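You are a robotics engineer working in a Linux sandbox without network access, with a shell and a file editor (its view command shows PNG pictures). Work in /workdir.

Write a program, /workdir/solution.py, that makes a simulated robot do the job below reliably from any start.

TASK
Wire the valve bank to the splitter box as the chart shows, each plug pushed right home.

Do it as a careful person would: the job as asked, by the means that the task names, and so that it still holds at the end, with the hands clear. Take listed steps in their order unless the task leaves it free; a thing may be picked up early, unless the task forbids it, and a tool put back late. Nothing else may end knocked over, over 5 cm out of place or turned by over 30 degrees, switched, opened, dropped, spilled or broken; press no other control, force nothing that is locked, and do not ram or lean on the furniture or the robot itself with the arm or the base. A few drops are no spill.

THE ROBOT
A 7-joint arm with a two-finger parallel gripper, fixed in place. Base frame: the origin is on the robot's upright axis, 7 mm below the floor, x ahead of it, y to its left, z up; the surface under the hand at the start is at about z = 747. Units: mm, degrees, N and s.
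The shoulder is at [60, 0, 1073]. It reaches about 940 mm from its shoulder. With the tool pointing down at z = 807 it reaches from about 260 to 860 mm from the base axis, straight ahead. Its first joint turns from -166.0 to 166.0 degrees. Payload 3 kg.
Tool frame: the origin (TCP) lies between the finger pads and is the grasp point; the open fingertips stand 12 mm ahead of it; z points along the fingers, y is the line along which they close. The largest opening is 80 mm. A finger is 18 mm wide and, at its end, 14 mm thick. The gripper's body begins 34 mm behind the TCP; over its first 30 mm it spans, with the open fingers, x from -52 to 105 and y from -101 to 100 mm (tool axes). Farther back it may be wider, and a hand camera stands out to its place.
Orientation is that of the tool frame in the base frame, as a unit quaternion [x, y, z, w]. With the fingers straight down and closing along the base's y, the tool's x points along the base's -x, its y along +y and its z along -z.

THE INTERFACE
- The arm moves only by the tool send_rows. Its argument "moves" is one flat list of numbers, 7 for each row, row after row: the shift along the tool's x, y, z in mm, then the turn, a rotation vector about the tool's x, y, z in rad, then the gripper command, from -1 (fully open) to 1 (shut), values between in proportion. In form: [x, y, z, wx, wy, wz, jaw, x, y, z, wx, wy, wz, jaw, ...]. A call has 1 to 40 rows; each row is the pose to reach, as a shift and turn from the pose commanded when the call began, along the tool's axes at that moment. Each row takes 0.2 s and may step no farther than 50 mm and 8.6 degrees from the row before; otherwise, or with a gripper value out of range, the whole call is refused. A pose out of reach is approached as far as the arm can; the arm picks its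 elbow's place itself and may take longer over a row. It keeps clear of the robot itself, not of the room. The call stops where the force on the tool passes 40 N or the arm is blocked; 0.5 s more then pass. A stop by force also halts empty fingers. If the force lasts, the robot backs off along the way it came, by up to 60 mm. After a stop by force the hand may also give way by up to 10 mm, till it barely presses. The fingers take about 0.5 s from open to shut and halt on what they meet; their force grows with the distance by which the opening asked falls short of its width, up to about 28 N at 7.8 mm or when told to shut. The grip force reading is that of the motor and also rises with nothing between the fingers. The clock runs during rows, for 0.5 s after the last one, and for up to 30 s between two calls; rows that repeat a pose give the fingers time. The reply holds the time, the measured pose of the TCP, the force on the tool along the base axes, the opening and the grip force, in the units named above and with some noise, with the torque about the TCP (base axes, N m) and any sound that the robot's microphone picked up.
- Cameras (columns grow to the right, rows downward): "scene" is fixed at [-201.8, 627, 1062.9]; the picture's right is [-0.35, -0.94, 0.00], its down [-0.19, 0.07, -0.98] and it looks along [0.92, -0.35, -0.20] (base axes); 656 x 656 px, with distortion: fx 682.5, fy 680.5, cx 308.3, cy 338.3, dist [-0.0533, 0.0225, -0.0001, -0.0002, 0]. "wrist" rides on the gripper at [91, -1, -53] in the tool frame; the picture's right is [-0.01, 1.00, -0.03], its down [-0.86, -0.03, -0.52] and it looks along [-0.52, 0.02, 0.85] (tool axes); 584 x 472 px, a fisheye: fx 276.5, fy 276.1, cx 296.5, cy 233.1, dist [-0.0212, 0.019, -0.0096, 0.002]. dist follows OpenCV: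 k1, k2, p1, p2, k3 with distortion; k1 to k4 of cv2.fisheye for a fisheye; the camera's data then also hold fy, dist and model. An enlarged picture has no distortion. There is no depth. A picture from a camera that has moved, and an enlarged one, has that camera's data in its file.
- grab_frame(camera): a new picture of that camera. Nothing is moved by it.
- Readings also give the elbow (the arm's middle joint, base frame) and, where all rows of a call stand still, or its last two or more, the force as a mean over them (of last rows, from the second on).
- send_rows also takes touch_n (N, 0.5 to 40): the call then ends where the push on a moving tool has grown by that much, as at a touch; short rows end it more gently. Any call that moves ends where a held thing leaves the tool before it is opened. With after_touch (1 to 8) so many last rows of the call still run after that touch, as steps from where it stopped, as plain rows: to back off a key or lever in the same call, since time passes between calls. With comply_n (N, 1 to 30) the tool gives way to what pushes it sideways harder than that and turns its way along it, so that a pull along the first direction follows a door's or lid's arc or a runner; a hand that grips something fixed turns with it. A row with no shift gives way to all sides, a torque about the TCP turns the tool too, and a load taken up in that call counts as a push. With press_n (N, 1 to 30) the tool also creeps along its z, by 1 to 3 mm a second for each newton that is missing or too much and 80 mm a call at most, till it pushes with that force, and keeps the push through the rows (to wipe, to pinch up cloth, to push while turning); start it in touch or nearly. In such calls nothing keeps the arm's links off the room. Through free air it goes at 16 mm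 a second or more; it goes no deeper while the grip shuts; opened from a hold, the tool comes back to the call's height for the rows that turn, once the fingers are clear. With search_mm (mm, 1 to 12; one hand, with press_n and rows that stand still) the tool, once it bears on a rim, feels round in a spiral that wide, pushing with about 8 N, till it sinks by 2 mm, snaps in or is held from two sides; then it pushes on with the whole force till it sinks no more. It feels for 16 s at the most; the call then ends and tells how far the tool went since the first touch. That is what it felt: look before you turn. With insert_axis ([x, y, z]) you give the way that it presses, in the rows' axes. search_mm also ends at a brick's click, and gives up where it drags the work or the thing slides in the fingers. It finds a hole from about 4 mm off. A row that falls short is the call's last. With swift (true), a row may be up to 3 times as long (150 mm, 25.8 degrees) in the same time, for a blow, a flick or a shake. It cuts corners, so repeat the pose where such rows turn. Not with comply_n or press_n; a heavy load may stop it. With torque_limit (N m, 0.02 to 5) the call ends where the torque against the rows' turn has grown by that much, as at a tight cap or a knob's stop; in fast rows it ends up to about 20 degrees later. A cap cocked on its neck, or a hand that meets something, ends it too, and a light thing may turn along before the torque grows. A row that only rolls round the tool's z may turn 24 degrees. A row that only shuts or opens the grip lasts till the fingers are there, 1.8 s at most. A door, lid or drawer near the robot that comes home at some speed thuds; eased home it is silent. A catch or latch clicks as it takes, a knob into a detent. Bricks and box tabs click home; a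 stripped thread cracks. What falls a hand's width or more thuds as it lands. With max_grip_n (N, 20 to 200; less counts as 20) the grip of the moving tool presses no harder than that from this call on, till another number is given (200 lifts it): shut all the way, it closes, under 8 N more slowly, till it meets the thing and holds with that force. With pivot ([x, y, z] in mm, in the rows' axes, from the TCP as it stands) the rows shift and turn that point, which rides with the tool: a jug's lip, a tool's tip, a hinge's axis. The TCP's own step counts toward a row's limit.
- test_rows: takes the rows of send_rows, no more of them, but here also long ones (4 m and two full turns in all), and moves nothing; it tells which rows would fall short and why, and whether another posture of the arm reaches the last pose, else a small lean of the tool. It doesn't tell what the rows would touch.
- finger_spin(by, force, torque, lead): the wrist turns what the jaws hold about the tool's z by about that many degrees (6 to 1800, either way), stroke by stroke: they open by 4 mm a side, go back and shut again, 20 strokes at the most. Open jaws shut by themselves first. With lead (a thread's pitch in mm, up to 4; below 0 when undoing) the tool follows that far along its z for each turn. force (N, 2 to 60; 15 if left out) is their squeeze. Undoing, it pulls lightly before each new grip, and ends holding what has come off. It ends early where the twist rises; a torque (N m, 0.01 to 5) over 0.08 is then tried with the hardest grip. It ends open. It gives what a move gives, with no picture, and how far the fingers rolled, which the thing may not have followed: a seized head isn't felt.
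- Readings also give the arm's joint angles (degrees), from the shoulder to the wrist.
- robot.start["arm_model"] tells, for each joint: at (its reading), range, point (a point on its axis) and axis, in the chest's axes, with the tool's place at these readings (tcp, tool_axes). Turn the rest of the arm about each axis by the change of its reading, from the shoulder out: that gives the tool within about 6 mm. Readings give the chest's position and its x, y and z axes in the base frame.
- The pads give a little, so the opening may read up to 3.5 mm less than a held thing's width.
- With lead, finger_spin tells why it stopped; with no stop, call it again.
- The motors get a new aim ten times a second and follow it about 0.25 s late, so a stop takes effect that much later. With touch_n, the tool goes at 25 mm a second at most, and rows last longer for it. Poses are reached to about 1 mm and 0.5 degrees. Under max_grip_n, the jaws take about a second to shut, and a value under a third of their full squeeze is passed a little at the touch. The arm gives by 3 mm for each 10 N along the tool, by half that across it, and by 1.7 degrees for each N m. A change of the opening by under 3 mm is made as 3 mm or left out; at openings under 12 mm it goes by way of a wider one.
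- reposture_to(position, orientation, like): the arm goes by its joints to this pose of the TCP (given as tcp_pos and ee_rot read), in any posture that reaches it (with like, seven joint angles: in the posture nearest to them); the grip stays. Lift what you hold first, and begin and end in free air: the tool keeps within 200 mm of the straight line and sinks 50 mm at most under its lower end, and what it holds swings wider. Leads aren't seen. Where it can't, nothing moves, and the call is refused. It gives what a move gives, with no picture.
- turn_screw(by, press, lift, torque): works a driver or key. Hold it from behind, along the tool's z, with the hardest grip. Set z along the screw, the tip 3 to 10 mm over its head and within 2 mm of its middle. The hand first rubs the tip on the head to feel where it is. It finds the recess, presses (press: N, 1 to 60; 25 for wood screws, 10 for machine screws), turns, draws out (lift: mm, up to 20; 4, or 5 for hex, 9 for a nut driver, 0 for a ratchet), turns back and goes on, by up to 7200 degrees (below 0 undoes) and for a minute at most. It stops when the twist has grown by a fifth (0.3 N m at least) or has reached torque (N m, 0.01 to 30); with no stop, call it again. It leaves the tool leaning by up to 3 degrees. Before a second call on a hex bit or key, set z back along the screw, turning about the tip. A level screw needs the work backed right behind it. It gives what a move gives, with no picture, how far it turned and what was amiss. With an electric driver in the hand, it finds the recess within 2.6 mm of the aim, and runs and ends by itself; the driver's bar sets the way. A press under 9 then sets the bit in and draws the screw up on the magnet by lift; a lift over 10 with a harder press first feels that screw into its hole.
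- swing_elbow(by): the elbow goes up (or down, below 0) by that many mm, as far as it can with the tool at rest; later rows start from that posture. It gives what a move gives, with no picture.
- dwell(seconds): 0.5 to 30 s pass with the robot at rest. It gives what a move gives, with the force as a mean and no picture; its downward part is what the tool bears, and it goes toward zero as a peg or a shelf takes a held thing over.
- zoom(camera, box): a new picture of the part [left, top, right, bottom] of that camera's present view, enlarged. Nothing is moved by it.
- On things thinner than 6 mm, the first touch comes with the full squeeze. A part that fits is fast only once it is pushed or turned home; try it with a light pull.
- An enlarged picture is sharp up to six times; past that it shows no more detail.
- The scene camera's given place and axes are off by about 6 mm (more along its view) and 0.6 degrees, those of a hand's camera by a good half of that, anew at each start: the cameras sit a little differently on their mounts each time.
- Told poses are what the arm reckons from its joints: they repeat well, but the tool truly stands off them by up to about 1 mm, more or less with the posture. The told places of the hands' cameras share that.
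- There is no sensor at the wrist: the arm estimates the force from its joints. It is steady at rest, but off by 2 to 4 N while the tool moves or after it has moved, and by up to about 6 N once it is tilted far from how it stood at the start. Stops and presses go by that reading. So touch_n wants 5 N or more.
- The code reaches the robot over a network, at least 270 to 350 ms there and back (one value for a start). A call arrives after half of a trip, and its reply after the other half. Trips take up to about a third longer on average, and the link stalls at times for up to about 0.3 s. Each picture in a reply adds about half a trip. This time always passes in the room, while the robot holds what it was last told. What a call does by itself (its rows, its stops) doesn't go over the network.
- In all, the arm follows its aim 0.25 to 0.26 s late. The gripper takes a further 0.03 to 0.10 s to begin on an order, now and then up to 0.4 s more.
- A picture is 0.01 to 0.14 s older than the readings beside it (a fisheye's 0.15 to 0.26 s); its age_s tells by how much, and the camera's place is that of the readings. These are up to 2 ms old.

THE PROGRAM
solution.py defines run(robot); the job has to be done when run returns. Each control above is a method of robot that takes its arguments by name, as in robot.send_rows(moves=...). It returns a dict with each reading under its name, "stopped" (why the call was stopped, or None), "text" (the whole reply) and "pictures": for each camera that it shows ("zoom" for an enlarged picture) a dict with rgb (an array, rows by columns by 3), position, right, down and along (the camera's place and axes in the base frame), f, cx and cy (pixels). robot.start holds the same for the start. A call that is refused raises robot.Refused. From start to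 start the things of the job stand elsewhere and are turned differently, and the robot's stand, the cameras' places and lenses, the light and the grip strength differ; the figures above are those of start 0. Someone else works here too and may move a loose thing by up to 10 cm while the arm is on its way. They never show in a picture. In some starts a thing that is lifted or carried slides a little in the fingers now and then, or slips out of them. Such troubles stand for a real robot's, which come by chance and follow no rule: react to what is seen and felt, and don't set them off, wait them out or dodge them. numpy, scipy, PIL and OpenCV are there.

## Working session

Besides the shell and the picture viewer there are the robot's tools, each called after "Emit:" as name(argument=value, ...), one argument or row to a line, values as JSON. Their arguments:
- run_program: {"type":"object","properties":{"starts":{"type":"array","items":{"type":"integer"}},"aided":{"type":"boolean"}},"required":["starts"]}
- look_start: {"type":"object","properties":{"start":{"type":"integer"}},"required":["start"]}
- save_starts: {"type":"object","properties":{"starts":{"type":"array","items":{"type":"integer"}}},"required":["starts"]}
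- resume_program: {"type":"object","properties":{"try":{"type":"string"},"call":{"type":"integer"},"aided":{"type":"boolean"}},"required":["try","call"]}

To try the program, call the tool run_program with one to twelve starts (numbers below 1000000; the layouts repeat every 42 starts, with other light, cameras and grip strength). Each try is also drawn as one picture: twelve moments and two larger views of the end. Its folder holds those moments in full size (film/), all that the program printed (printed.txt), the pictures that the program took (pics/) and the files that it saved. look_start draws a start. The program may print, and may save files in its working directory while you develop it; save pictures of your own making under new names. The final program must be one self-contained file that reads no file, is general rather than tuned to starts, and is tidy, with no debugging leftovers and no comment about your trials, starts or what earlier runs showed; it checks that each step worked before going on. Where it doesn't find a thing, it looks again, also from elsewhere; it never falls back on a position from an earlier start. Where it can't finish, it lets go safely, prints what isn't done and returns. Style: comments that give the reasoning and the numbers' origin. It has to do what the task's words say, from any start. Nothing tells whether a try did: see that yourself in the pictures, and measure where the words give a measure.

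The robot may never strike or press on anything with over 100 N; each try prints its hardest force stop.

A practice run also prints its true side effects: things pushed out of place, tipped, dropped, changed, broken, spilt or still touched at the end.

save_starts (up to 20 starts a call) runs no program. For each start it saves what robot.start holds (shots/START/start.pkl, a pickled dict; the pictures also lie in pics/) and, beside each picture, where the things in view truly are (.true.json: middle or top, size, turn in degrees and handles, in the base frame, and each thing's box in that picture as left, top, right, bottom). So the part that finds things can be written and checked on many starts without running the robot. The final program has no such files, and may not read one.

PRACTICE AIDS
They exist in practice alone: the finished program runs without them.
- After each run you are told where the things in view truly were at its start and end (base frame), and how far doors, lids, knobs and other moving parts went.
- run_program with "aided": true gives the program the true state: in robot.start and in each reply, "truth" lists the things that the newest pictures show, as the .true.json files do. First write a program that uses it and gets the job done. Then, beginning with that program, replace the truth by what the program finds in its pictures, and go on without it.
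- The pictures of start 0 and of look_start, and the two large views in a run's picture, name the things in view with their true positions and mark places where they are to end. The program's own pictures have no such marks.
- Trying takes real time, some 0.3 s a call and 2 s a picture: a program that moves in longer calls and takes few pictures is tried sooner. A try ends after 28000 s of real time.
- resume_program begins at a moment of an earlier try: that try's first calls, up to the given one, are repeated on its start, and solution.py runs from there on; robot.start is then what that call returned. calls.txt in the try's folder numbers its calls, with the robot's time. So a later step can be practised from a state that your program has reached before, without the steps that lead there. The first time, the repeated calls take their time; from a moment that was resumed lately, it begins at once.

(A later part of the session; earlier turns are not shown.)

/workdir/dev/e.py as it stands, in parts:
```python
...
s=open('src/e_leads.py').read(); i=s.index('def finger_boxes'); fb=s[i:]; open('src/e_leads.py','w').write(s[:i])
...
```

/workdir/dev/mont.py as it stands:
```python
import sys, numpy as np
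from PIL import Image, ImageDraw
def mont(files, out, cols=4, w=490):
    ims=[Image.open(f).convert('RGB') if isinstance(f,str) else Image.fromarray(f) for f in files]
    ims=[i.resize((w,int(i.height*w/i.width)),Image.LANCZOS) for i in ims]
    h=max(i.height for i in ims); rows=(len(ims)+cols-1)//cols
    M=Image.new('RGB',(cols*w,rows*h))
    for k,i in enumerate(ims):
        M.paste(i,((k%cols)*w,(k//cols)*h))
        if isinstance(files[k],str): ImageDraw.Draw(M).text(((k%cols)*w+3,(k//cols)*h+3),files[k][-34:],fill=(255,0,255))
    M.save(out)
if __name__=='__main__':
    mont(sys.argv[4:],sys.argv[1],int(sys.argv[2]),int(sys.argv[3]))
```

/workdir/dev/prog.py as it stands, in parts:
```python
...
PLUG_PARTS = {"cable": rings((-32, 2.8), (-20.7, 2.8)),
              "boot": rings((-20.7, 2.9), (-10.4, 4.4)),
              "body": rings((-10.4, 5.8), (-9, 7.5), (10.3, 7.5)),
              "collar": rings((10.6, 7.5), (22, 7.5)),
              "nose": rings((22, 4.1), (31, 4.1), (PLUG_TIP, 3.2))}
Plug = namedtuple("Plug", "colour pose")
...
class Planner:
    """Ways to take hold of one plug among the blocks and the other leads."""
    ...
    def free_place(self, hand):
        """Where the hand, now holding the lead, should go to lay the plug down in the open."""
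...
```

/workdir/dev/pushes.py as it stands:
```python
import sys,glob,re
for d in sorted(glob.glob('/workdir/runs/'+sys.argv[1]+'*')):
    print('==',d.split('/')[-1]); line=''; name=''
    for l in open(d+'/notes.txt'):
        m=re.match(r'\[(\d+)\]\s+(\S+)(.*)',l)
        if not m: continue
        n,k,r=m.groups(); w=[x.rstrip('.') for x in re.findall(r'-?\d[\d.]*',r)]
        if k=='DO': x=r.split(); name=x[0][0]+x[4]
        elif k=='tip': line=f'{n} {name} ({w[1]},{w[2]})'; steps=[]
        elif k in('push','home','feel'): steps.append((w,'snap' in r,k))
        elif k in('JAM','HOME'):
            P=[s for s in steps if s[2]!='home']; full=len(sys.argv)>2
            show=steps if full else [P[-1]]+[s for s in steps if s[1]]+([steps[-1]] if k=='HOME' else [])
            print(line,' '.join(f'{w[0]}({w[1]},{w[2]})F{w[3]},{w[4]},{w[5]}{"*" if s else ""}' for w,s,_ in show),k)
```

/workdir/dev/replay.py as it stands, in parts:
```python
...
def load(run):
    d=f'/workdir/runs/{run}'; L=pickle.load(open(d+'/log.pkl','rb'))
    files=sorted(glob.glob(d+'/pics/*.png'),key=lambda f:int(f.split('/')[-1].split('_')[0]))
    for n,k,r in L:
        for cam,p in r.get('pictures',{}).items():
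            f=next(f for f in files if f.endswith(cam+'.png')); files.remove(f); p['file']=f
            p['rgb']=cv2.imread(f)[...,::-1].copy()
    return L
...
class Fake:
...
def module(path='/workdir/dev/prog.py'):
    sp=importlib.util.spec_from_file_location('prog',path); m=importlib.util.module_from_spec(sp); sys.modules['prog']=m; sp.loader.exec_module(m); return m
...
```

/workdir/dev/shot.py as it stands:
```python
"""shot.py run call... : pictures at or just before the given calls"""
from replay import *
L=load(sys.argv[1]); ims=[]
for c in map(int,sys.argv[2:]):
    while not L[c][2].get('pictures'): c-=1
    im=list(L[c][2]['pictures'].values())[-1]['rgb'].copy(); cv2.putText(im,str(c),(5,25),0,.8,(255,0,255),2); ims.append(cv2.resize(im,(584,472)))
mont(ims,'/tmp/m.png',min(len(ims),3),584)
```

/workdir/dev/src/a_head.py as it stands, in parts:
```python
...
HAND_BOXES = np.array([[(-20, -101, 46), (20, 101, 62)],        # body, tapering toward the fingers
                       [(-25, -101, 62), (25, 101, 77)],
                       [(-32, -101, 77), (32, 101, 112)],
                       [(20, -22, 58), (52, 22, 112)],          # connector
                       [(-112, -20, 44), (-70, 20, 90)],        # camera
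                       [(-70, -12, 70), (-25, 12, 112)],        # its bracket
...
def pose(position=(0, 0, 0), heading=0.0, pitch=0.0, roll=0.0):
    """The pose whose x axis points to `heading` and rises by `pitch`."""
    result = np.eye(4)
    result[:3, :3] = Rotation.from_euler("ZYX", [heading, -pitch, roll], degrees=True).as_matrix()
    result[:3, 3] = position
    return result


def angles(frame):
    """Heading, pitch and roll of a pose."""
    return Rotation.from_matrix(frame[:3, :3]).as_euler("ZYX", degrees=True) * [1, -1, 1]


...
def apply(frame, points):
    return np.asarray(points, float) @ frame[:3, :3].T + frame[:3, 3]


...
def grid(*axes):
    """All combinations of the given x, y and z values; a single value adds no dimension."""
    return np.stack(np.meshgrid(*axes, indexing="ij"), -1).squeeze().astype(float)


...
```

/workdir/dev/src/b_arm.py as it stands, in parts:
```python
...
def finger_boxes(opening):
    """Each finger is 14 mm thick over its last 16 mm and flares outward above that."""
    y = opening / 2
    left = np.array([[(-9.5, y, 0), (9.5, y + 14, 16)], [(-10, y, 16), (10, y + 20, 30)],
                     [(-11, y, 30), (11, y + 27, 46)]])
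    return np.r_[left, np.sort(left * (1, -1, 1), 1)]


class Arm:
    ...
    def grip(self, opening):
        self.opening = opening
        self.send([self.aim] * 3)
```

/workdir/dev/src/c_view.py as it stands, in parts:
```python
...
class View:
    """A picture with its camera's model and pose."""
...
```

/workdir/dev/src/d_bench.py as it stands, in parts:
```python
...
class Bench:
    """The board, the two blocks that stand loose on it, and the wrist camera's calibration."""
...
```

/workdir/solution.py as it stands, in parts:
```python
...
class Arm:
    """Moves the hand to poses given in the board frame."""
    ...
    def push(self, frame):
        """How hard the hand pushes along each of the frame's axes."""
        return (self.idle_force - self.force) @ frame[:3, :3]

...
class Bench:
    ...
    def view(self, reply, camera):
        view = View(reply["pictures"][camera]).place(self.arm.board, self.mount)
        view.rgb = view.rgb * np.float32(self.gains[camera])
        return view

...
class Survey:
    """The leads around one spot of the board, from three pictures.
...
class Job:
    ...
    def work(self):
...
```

```bash
cd /workdir/dev; grep -h -B3 "met something" ../runs/019*/notes.txt | cut -c1-150; grep -v "push\|home\|inspect\|rim\|held\|tip\|wiggle" ../runs/019_start12/notes.txt | sed -n '/^\[291/,/^\[385/p'; grep "option yellow plug for port D" ../runs/019_start12/notes.txt | head -5; python3 pushes.py 019_start20 full | grep "r1\|g4\|b2"; python3 pushes.py 019_start25 full | grep "y3\|b2";  python3 pushes.py 019_start12 full | grep "g4"; python3 shot.py 019_start12 289 293 343 347 362 378
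```

```text
[77] DO green plug for port B straight
[79]   check 1.0 [-0.6 -0.4 -0. ] [-0.3 -0.1 -0. ]
[82]   down [-0.3  0.7 11.6] [-1.  0.  3.] 23.7 stopped in row 6: the force on the tool changed by as much as was asked; the commanded pose now lies o
[82] Setback: the fingers met something on the way down
--
[200] DO red plug for port A straight
[202]   check 1.0 [-0.9 -0.2 -0. ] [-0.2 -0.1  0. ]
[205]   down [ 0.5 -0.1  6.1] [-0. -0.  2.] 18.2 stopped in row 7: the force on the tool changed by as much as was asked; the commanded pose now lies 
[205] Setback: the fingers met something on the way down
--
[217] DO green plug for port B pinch
[219]   check 1.0 [-0.   0.3 -0. ] [-0.4 -0.1  0. ]
[222]   down [-0.2  0.4  7.6] [1. 0. 1.] 12.9 stopped in row 6: the force on the tool changed by as much as was asked; the commanded pose now lies on 
[222] Setback: the fingers met something on the way down
[291]   option yellow plug for port D [237. -25.   7.] [13. -0.] 0.0 34 ('pinch', np.float64(25.1), array([-27., -30.]))
[291] DO yellow plug for port D pinch
[293]   check 0.72 [-0.7  0.3 -0. ] [0.8 0.  0. ]
[296]   down [ 0.5  0.2 -0.2] [0. 0. 0.] 44.1 None
[297]   width 0.0 14.6
[298]   SHORT [0.7 1.  4. ] [0.1 0.1 0.4] [ 0. -1.  0.]
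[298] Setback: the fingers did not close on the plug alone
[299]   SHORT [-0.1 -0.4 -3.7] [-0.3 -0.2 -0.4] [-0.  1.  0.]
[302]   block 0 [0.2 2.7] -0.03
[304]   block 1 [-0.1  3.6] 0.57
[310]   option red plug for port 1 [-297.  -93.    5.] [-176.   -2.] 0.0 0 ('straight', np.float64(0.0), array([-176.,   -7.]))
[310] DO red plug for port 1 straight
[312]   check 1.0 [0.6 0.4 0. ] [-0.3  0.   0. ]
[315]   down [-0.1 -0.6  0. ] [ 0. -1.  3.] 23.9 None
[316]   width 13.3 14.6
[333]   HOME True -0.2 15 eased 5
[337]   block 1 [-0.6  3.8] 0.62
[339]   block 0 [-0.2  3.3] -0.12
[345]   option yellow plug for port D [231. -11.   7.] [ 9. -0.] 0.0 46 ('pinch', np.float64(29.4), array([-31., -30.]))
[345] DO yellow plug for port D pinch
[347]   HIDDEN
[350]   down [ 0.2 -0.3 -0.2] [-0.  0.  1.] 47.1 None
[351]   SHORT [-1.5  1.8  6.5] [-0.  -0.1  0.2] [ 1. -2.  7.]
[351]   width 0.0 14.6
[352] Setback: the fingers did not close on the plug alone
[353]   SHORT [ 1.2 -1.  -6.7] [-0.1  0.5 -0.1] [-1.  2. -1.]
[356]   block 0 [0.2 3.2] -0.1
[358]   block 1 [0.  3.9] 0.7
[364]   option yellow plug for port D [235. -17.   7.] [35. -0.] 0.0 50 ('rake', np.float64(50.9), array([-45., -48.]))
[364] DO yellow plug for port D rake
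[366]   HIDDEN
[369]   down [-0.2  0.7  4.5] [-0.  2.  1.] 0.0 stopped in row 7: the force on the tool changed by as much as was asked; the commanded pose now lies on the row's line, as far along as the tool got
[377]   option yellow plug for port D [235. -19.   7.] [39. -0.] 0.0 50 None
[377] Setback: no way to take the yellow plug for port D
[380]   block 0 [0.3 3. ] -0.09
[382]   block 1 [-0.5  3.8] 0.67
[388]   option yellow plug for port D [235. -19.   7.] [39. -0.] 0.0 51 None
[388] Setback: no way to take the yellow plug for port D
[391]   block 0 [0.1 3. ] -0.05
[393]   block 1 [-0.3  3.7] 0.64
[399]   option yellow plug for port D [235. -19.   7.] [39. -0.] 0.0 51 None
[399] Setback: no way to take the yellow plug for port D
[402]   block 0 [-0.3  3.2] -0.07
[404]   block 1 [-0.4  3.7] 0.62
[410]   option yellow plug for port D [235. -19.   7.] [39. -0.] 0.0 51 None
[410] Setback: no way to take the yellow plug for port D
[413]   block 0 [-0.1  3.2] -0.05
[415]   block 1 [-0.1  3.2] 0.58
[421]   option yellow plug for port D [235. -19.   7.] [39. -0.] 0.0 51 None
[421] Setback: no way to take the yellow plug for port D
[424]   block 0 [0.  3.1] -0.02
[426]   block 1 [-0.1  3.8] 0.65
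[432]   option yellow plug for port D [235. -19.   7.] [39. -0.] 0.0 50 None
[432] Setback: no way to take the yellow plug for port D
[435]   block 0 [-0.   3.1] -0.05
[437]   block 1 [-0.5  3.9] 0.62
[443]   option yellow plug for port D [235. -18.   7.] [39. -0.] 0.0 51 None
[443] Setback: no way to take the yellow plug for port D
[446]   block 0 [0.1 3. ] -0.01
[448]   block 1 [0.2 3.5] 0.62
[449] Not done: yellow plug for port D.
[85]   option yellow plug for port D [236. -26.   7.] [12. -0.] 0.0 35 ('pinch', np.float64(25.0), array([-28., -30.]))
[144]   option yellow plug for port D [236. -27.   7.] [12. -0.] 0.0 33 ('pinch', np.float64(25.0), array([-28., -30.]))
[255]   option yellow plug for port D [236. -26.   7.] [12. -0.] 0.0 35 ('pinch', np.float64(25.1), array([-28., -30.]))
[291]   option yellow plug for port D [237. -25.   7.] [13. -0.] 0.0 34 ('pinch', np.float64(25.1), array([-27., -30.]))
[345]   option yellow plug for port D [231. -11.   7.] [ 9. -0.] 0.0 46 ('pinch', np.float64(29.4), array([-31., -30.]))
55 b2 (0.2,0.4) -0.2(-0.2,-0.1)F3,1,0 2.2(-0.5,-0.2)F3,1,1 4(-0.5,-0.1)F6,2,0 4.7(-0.3,0.1)F9,3,0 6.1(-0.6,-0.2)F7,1,-2 7.8(-0.4,0.1)F9,0,-0* 9.4(-0.3,-0.1)F9,-1,-3 9.5(-0.3,-0.1)F14,-1,-4 HOME
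85 g4 (0.5,-0.3) 0.4(-0.3,-0.4)F3,-2,0 1.8(-0.1,-0.5)F5,-2,0 3(-0.1,-0.3)F6,0,-0 4(-0.1,-0.6)F10,-1,-4 4.5(-0.1,-0.5)F12,0,-3 5.7(0.2,-0.3)F8,-1,1 5.8(0.2,-0.3)F11,-3,-0 7(0.1,-0.5)F9,-3,-2 7(0.1,-0.5)F13,-3,-3 8.2(-0,-0.4)F11,-2,-1 8.3(-0.1,-0.2)F12,-3,-3 9.7(0.1,-0.4)F10,-1,-1* 9.9(0.1,-0.4)F14,-2,-3 9.9(0.2,-0.4)F14,-1,-1 10(0.1,-0.4)F16,-1,-2 HOME
344 r1 (0.3,-0.1) 0.2(0.2,0.1)F2,-2,1 1.4(0.4,0.2)F5,0,-1 3(0,-0)F5,-1,0 4(0.4,-0)F9,-1,-2 4.8(0.2,0.2)F12,2,-3 5.8(0.3,0.2)F10,1,-1 5.9(0.3,0.1)F13,0,-4 6.6(0,0.1)F9,1,-0 6.6(0,0.1)F12,-0,-1 7.9(0,0.1)F9,2,-1 8(0,0.1)F12,1,-2 9.3(0.1,0.3)F8,1,-1* 9.3(0,0.2)F11,0,-1 9.5(0.1,0.2)F15,1,-3 HOME
344 r1 (0.3,-0.1) 0.2(0.2,0.1)F2,-2,1 1.4(0.4,0.2)F5,0,-1 3(0,-0)F5,-1,0 4(0.4,-0)F9,-1,-2 4.8(0.2,0.2)F12,2,-3 5.8(0.3,0.2)F10,1,-1 5.9(0.3,0.1)F13,0,-4 6.6(0,0.1)F9,1,-0 6.6(0,0.1)F12,-0,-1 7.9(0,0.1)F9,2,-1 8(0,0.1)F12,1,-2 9.3(0.1,0.3)F8,1,-1* 9.3(0,0.2)F11,0,-1 9.5(0.1,0.2)F15,1,-3 9.1(0.1,-0.3)F4,1,-1 9.2(-0,-0.2)F10,1,-4 9.3(-0.1,-0.2)F13,0,-4 10.6(-0.3,-0.4)F12,-2,-0 10.6(-0.3,-0.4)F12,-2,-0 10.7(-0.1,-0.6)F11,0,-0 10.8(-0.1,-0.6)F16,1,-2 11(-0.1,-0.8)F14,-0,-1 11.2(0.1,-0.6)F14,-0,-1 11.4(0.2,-0.7)F14,-1,-3 11.4(0.2,-0.7)F13,-0,-1 11.6(0.1,-0.7)F13,0,0 11.6(0.1,-0.7)F16,0,-1 11.9(0.2,-0.5)F17,1,1 11.9(0.3,-0.5)F16,1,1 12.2(0.3,-0.6)F16,-0,-0 12.2(0.3,-0.6)F21,1,-2 12.4(0.4,-0.6)F20,0,-0 12.6(0.4,-1)F23,-0,-2 12.8(0.3,-1.2)F19,0,-3 13(0.4,-1.1)F21,-0,-4 13.2(0.4,-1)F26,2,-2 13.3(0.4,-1)F23,0,0 13.7(0.3,-0.9)F23,-1,-0 HOME
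55 y3 (-0.5,0) 0.3(-0,-0.5)F1,-1,0 2.4(0.1,-0.6)F4,2,-1 3.2(-0.1,-0.6)F8,-0,-1 3.8(-0.1,-0.6)F11,-0,-1 4.3(0,-0.4)F12,-1,-1 5.5(-0,-0.3)F8,0,-2 5.5(-0.1,-0.3)F12,-1,-3 6.8(-0,-0.3)F10,-1,-2 6.9(-0.1,-0.3)F14,-1,-3 8.1(-0.2,-0.3)F9,-1,-2 8.1(-0.1,-0.3)F14,-0,-3 9.3(-0.1,-0.5)F7,0,1* 9.4(0.1,-0.6)F13,1,-3 9.6(-0,-0.5)F15,-0,-1 HOME
91 b2 (0.1,0.1) -0.3(0.2,0)F3,-2,-1 1.3(0.1,-0)F4,-1,2 2.7(-0.1,-0.1)F9,-1,-1 2.7(-0.1,-0.1)F10,-1,-2 3.2(-0.1,-0.1)F11,-1,-2 JAM
101 b2 (0,0.7) 0.2(-0.1,-0.3)F3,-1,-1 1.5(-0,-0.3)F6,0,-1 2.5(0,-0.2)F8,-1,0 2.8(-0,-0.2)F10,-1,-0 3.4(-0.1,-0.1)F12,1,-2 JAM
57 g4 (-0.4,-0) 0.8(-0.3,-0)F-0,-1,1 3.4(0.1,-0)F0,-0,1 3.5(0.1,0.1)F12,-0,-3 5.4(-0,-1.6)F5,1,3 6.6(-0.3,-1.4)F6,1,3 8.3(-0.7,-1.6)F7,1,1 8.9(-0.7,-1.6)F9,0,-1 9.9(-0.6,-1.5)F10,0,-1 10.7(-0.6,-1.7)F13,0,-2 11.1(-0.3,-2.2)F7,-1,2 11(-0.4,-2.2)F12,-1,-0 12.3(-0.6,-2.9)F8,1,3 12.4(-0.6,-2.9)F12,-1,-0 13.7(-0.7,-3.2)F10,-1,1 HOMETraceback (most recent call last):
  File "/workdir/dev/pushes.py", line 14, in <module>
    print(line,' '.join(f'{w[0]}({w[1]},{w[2]})F{w[3]},{w[4]},{w[5]}{"*" if s else ""}' for w,s,_ in show),k)
               ~~~~~~~~^^^^^^^^^^^^^^^^^^^^^^^^^^^^^^^^^^^^^^^^^^^^^^^^^^^^^^^^^^^^^^^^^^^^^^^^^^^^^^^^^^^
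  File "/workdir/dev/pushes.py", line 14, in <genexpr>
    print(line,' '.join(f'{w[0]}({w[1]},{w[2]})F{w[3]},{w[4]},{w[5]}{"*" if s else ""}' for w,s,_ in show),k)
                                  ~^^^
IndexError: list index out of range
```

View /tmp/m.png

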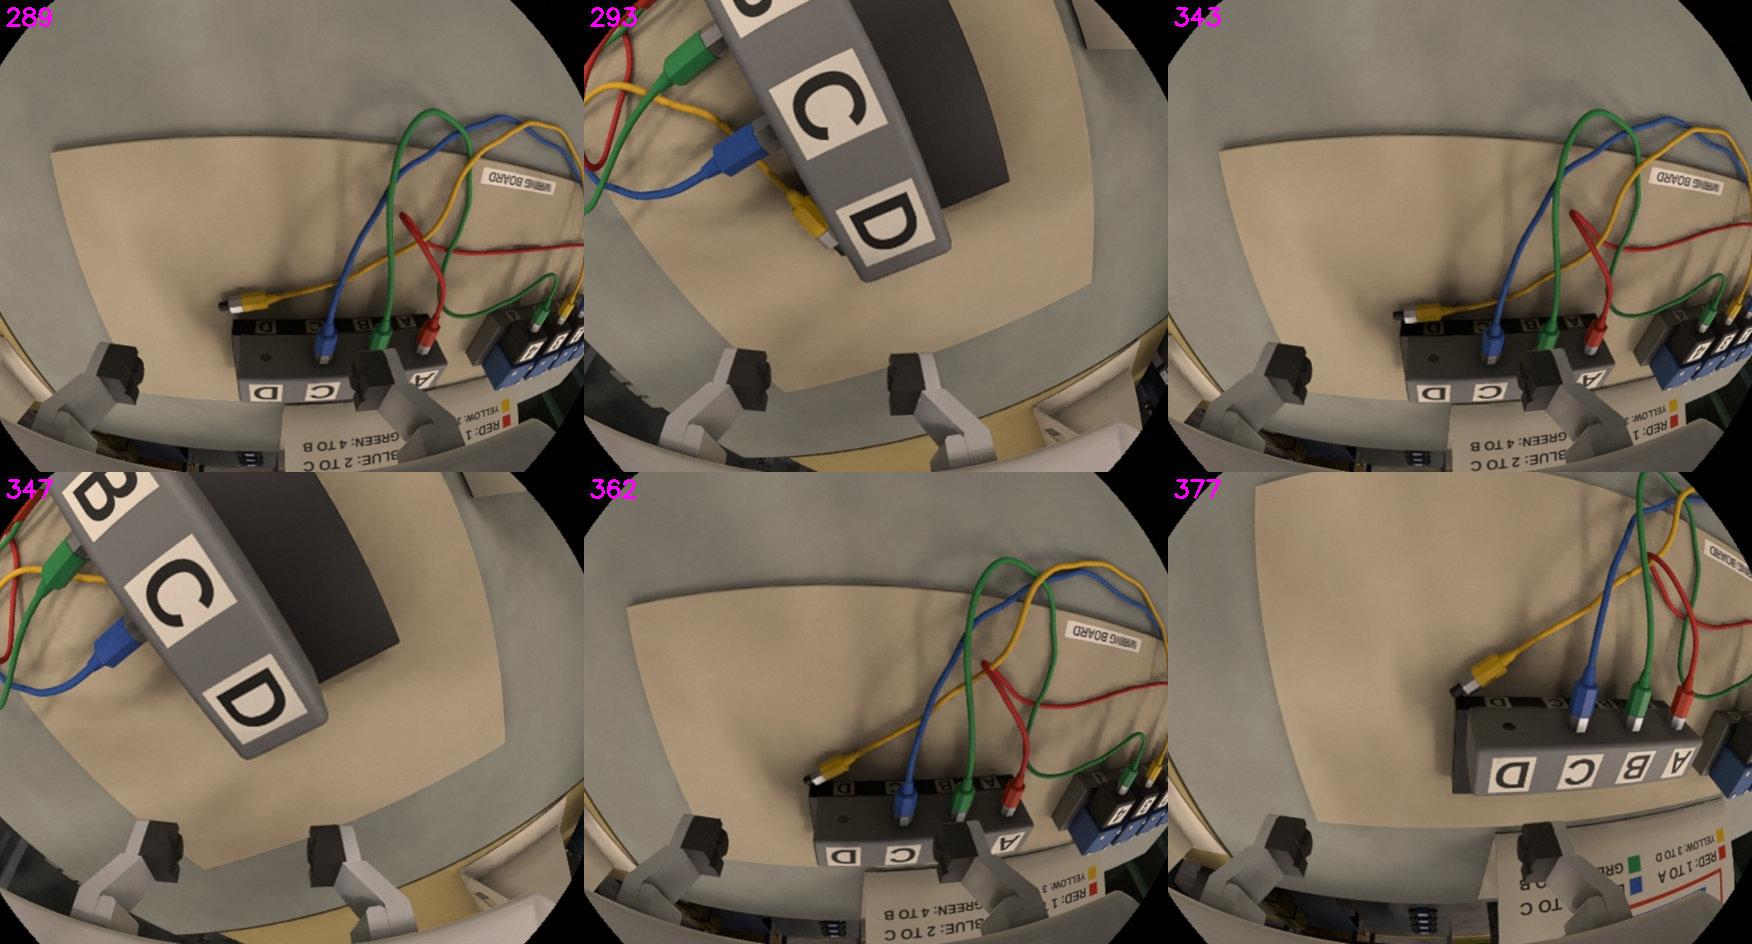

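```bash
cd /workdir/dev; cat > grab.py <<'E'
"""grab(run, call): replay with the run's own program up to the call; returns module, job, last survey"""
from replay import *
def grab(run,call,hook=None):
    m=module(f'/workdir/runs/{run}/solution.py'); m.print=lambda *a:None; L=load(run); R=Fake(L,call+1 if call else None); S=[]
    if hook: hook(m)
    init=m.Survey.__init__
    def i(self,*a):
        init(self,*a); b=self.bench
        S.append(dict(call=R.i,plugs=[tuple(p) for p in self.plugs],cables=self.cables,blocks=list(b.blocks),seated=set(b.seated),scale=b.scale,board=b.arm.board,spot=self.spot))
    m.Survey.__init__=i
    try: job=m.Job(R,m.Arm(R)); job.work()
    except End as x: pass
    return m,job,S,R
if __name__=='__main__':
    for run in sys.argv[1:]:
        H=[]
        def hook(m):
            f=m.find_held_plug
            def g(view,colour,guess,scale):
                r=f(view,colour,guess,scale); H.append(('held',dict(view.__dict__,rgb=view.rgb.astype(np.float16)),colour,guess,scale,r)); return r
            m.find_held_plug=g
            d=m.Job.depth
            def dd(self,held,seat):
                H.append(('depth',held,seat,self.arm.hand,self.arm.push(seat),'snap' in ' '.join(self.arm.sounds))); return d(self,held,seat)
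            m.Job.depth=dd
            t=m.Job.take
            def tt(self,grip): H.append(('take',)); return t(self,grip)
            m.Job.take=tt
        m,job,S,R=grab(run,0,hook); print(run,R.i,len(R.L),len(S),flush=True)
        pickle.dump((S,H),open(f'/workdir/dev/cache/{run}.pkl','wb'))
E
mkdir -p cache; time (ls ../runs | grep "^019\|^016" | OMP_NUM_THREADS=1 xargs -P2 -n1 timeout 560 python3 grab.py)
```

```text
016_start1 323 325 10
016_start10 395 397 15
016_start13 409 411 18
016_start17 330 332 11
016_start12 603 605 25
016_start18 281 283 8
016_start24 389 391 14
016_start5 373 375 13
019_start20 408 410 13
019_start22 347 349 11
019_start12 448 450 19
019_start25 445 447 14
real	8m48.968s
user	16m38.540s
sys	0m13.299s
```

```bash
cd /workdir/dev; cat > t5.py <<'E'
from replay import *
from numpy.linalg import inv,norm
m=module(); m.print=lambda *a:None
D=[]
for f in sorted(glob.glob('cache/0*.pkl')):
    S,H=pickle.load(open(f,'rb')); eps=[]
    for h in H:
        if h[0]=='take': eps.append([])
        else: eps[-1].append(h)
    for e in eps:
        hs=[h for h in e if h[0]=='held']; ds=[h for h in e if h[0]=='depth']
        if not hs or not ds: continue
        # only episodes without a jam
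        k=max(i for i,h in enumerate(e) if h[0]=='held')
        if any(h[0]=='depth' for h in e[:k]): continue
        _,vd,col,guess,sc,res=hs[0]; nose=10.6*sc
        v=m.View.__new__(m.View); v.__dict__.update(vd); v.rgb=v.rgb.astype(np.float32)
        held,seat=ds[0][1],ds[0][2]
        # hand at first sighting: camera is rigid on the hand
        hand_last=hs[-1][5]@inv(held); hand0=vd['camera']@inv(hs[-1][1]['camera'])@hand_last
        tips=np.array([m.apply(inv(seat)@d[3]@held,(32*sc,0,0))-(21.4*sc,0,0) for d in ds])
        ex=tips[-1,0]-nose
        ins=[t for t in tips if 3<t[0]-ex<8]
        if not ins: continue
        err=np.r_[ex,np.mean(ins,0)[1:]]
        truth=m.apply(hand0@held,np.array([32*sc,0,0])-err)
        D.append((f[6:-4],col,v,guess,sc,truth,res))
pickle.dump([(a,b,v.__dict__,*r) for a,b,v,*r in D],open('held.pkl','wb'))
last=''
for n,col,v,guess,sc,truth,res in D:
    e=lambda fr:(m.apply(fr,(32*sc,0,0))-truth)@guess[:3,:3]
    if n!=last: print('\n'+n,end=' '); last=n
    print(col[0],e(guess)[[0,2]].round(1),e(res)[[0,2]].round(1),end='|')
for k in (3,6):
    E=np.array([(m.apply(d[k],(32*d[4],0,0))-d[5])@d[3][:3,:3] for d in D]); print('\n',len(E),E.mean(0),E.std(0))
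E
python3 t5.py
```

```text
016_start1 g [-1.   0.6] [-0.5 -0.4]|b [-0.5 -0.5] [-0.2 -1.9]|r [-1.3  0.9] [-0.3 -0.6]|b [-0.1  1. ] [-0.7 -0.7]|y [-1.6 -0.4] [-1.  -0.6]|y [-1.8  0.6] [-1.3 -0.5]|r [-0.7  0.4] [-0.6 -1. ]|
016_start10 b [-0.8  0.7] [ 0.3 -0.9]|g [-0.7  0.2] [ 0.6 -0.9]|g [-0.4  0.2] [-0.  -0.6]|y [-0.4  0.4] [-0.4 -0.6]|r [0.  0.1] [ 0.8 -0.8]|b [-0.7  0.4] [-0.2 -0.9]|y [1.  0.6] [ 2.9 -1. ]|r [-0.4  0.5] [-0.8 -0.5]|
016_start12 b [0.2 0.4] [-0.8 -0.5]|r [-0.3  2. ] [ 2.2 -1.3]|r [-0.  -0.7] [-0.6 -0.6]|g [-0.5  0.3] [ 2.1 -1.3]|b [-0.3  0.4] [ 0.6 -1. ]|y [3.1 0.7] [ 4.7 -1. ]|
016_start13 g [-0.2 -0. ] [-0.5 -0.6]|b [0.1 0.3] [-0.5 -0.6]|g [-0.8  0.2] [ 0.2 -0.7]|r [-0.7  0.3] [-0.8 -0.2]|y [-0.3  0.6] [-0.4 -0.5]|b [2.3 0.6] [ 1.6 -1. ]|r [0.4 0.3] [-0.6 -0.6]|y [ 0.  -0.3] [-1.1  0.4]|
016_start17 b [0.  0.7] [-0.8 -0.2]|r [-1.6  0.5] [ 0.2 -0.5]|g [-1.1  0.5] [-1.3 -0.4]|g [-0.5  0.7] [-0.5 -0.7]|y [-0.9  0.5] [-1.  -0.4]|b [-1.   1.1] [-1.5  0. ]|y [-0.8  0.7] [ 0.6 -0.8]|r [ 0.1 -0.4] [-0.7 -0.4]|
016_start18 g [-0.4  0.5] [ 0.1 -0.7]|b [0.3 0.4] [ 0.1 -0.6]|g [-0.2  0.2] [-0.4 -0.6]|r [-0.5  0.4] [ 0.8 -0.6]|y [-1.3  0.4] [ 0.2 -0.2]|b [-0.4  0.6] [-0.2 -0.9]|y [-0.3  0.6] [-0.9 -0.2]|r [-1.1  0.5] [-0.5 -0.5]|
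016_start24 y [-0.6  0.5] [ 0.5 -0.4]|g [1.1 1.2] [ 1.3 -0.3]|b [0.7 0.8] [-0.1 -0.7]|g [-0.1  0.4] [-0.3 -0.6]|r [-0.2  0.2] [ 0.2 -0.6]|b [-1.   0.8] [-0.3 -0.5]|y [-0.3  0.4] [-0.1 -0.5]|
016_start5 g [-1.6 -1. ] [-1.2 -0.3]|g [ 1.1 -2.2] [-0.3 -0.5]|b [-0.7  0.6] [-0.2 -0.4]|r [-0.1  0.6] [-0.1 -0.6]|b [-0.5  0.5] [ 0.3 -0.8]|y [-2.1 -0.5] [-0.  -0.5]|r [-1.   0.5] [ 0.1 -0.7]|y [ 4.  -2.5] [ 3.  -0.5]|
019_start12 g [-1.3  1.2] [ 2.3 -1.2]|r [-2.4  0.6] [ 1.  -1.2]|g [-0.7  0.6] [ 0.8 -0.9]|b [1.5 0.2] [ 0.2 -0.5]|y [-0.6  1.3] [-0.3 -0.6]|b [0.7 0.3] [ 1. -1.]|r [ 1.1 -2.2] [-0.2 -0.5]|
019_start20 b [-0.6  0.9] [-1.4 -0.1]|g [-1.1  0.7] [-0.9 -0.5]|r [-0.4  0.4] [-1.3 -0.6]|y [ 0.4 -1.1] [-0.4 -0.7]|b [0.1 0.1] [-0.7 -0.7]|g [-0.3  0.6] [-0.9 -0.5]|y [-0.4  0.5] [ 0.1 -0.6]|r [-1.2  0.1] [-1.4 -0. ]|
019_start22 g [-0.3  0.8] [-0.6 -0.7]|r [-1.3  2.1] [-0.8 -0.2]|y [-0.  -0.9] [-0.1 -0.6]|b [-0.3  0.7] [-0.6 -0.8]|b [ 0.1 -0.2] [ 0.5 -0.7]|g [-1.3 -0.3] [-0.8 -0.5]|r [-0.8  0.9] [-0.  -0.5]|y [-0.7  0.5] [ 0.6 -0.9]|
019_start25 y [-1.1  0.3] [-0.4 -0.6]|g [-1.2  0.2] [ 0.5 -0.9]|b [ 0.2 -0.1] [ 0.8 -1. ]|g [-0.8  0.1] [ 1.  -0.7]|r [0.4 0.2] [ 0.1 -0.3]|r [-1.   0.3] [-0.8 -0.5]|y [-1.1  0.4] [ 0.5 -0.6]|
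 90 [-0.35 -0.38  0.31] [0.97 0.28 0.7 ]

 90 [-0.   -0.06 -0.62] [1.02 0.24 0.31]
```

```bash
cd /workdir/dev; cat > pl.py <<'E'
from replay import *
import types,time
def restore(m,s):
    arm=m.Arm.__new__(m.Arm); arm.board=s['board']
    b=m.Bench.__new__(m.Bench); b.arm=arm; b.blocks=s['blocks']; b.seated=s['seated']; b.scale=s['scale']
    return types.SimpleNamespace(bench=b,plugs=[m.Plug(*p) for p in s['plugs']],cables=s['cables'],spot=s['spot'])
def loose(S):
    return [p for p in S.plugs if all(np.linalg.norm((p.pose-S.bench.seat(o))[:3,3])>14 for o in S.bench.seated)]
CH=['red','blue','yellow','green','red','green','blue','yellow']
def picture(m,S,grips=()):
    x=S.spot[0]; im=np.full((620,760,3),255,np.uint8); f=lambda P:np.c_[(P[:,0]-x+190)*2,(50-P[:,1])*2].round().astype(np.int32)
    for b,bx in zip(S.bench.blocks,m.BLOCK_BOXES):
        for box in bx*S.bench.scale: cv2.polylines(im,[cv2.convexHull(f(m.apply(b,m.grid(*box.T).reshape(-1,3))))],True,(0,0,0),1)
    C=dict(red=(255,0,0),green=(0,160,0),blue=(0,0,255),yellow=(220,180,0))
    for c,P in S.cables.items():
        for q,z in zip(f(P),P[:,2]): cv2.circle(im,tuple(q.tolist()),1+int(max(z,0)/15),C[c],-1)
    for c,fr in S.plugs:
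        for n,p in m.PLUG_PARTS.items(): cv2.polylines(im,[cv2.convexHull(f(m.apply(fr,p*S.bench.scale)))],True,C[c],2)
    for g in grips:
        for b in np.r_[m.HAND_BOXES[[0,3,4]],m.finger_boxes(g.opening)[[0,3]]]: cv2.polylines(im,[cv2.convexHull(f(m.apply(g.hand,m.grid(*b.T).reshape(-1,3))))],True,(120,120,120),1)
    return im
if __name__=='__main__':
    m=module(); ims=[]
    for a in sys.argv[1:]:
        run,call,col=a.split(':'); s=min(pickle.load(open(f'cache/{run}.pkl','rb'))[0],key=lambda s:abs(s['call']-int(call))); S=restore(m,s)
        p=[p for p in loose(S) if p.colour[0]==col][0]; P=m.Planner(S,p,CH.index(p.colour,4*(S.spot[0]>0)),[]); t=time.time(); g=P.grip()
        print(a,p.pose[:3,3],g and (g.kind,round(g.cost,1),(np.linalg.inv(p.pose)@g.hand)[:3,3],m.angles(g.hand),g.opening),round(time.time()-t,1))
        G=[g] if g else []
        if g and g.kind=='pinch': G.append(g._replace(hand=P.free_place(g.hand)))
        ims.append(picture(m,S,G))
    mont(ims,'/tmp/m.png',min(len(ims),3),600)
E
python3 pl.py 019_start12:85:y 019_start12:377:y 016_start12:351:y
```

```text
019_start12:85:y [236.22 -25.82   7.29] ('pinch', np.float64(25.0), array([19.08,  1.93, -1.74]), array([-28.13, -30.  ,  -0.  ]), np.float64(47.40362051063428)) 3.5
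019_start12:377:y [235.11 -18.75   7.29] ('rake', np.float64(49.3), array([-16.04,   9.51,   5.57]), array([-30., -48.,   0.]), 0.0) 16.8
016_start12:351:y [-256.58  -14.27    7.29] ('pinch', np.float64(54.9), array([-20.02,  -1.14,   0.23]), array([-90.62, -45.  ,   0.  ]), np.float64(52.39425277834613)) 11.0
```

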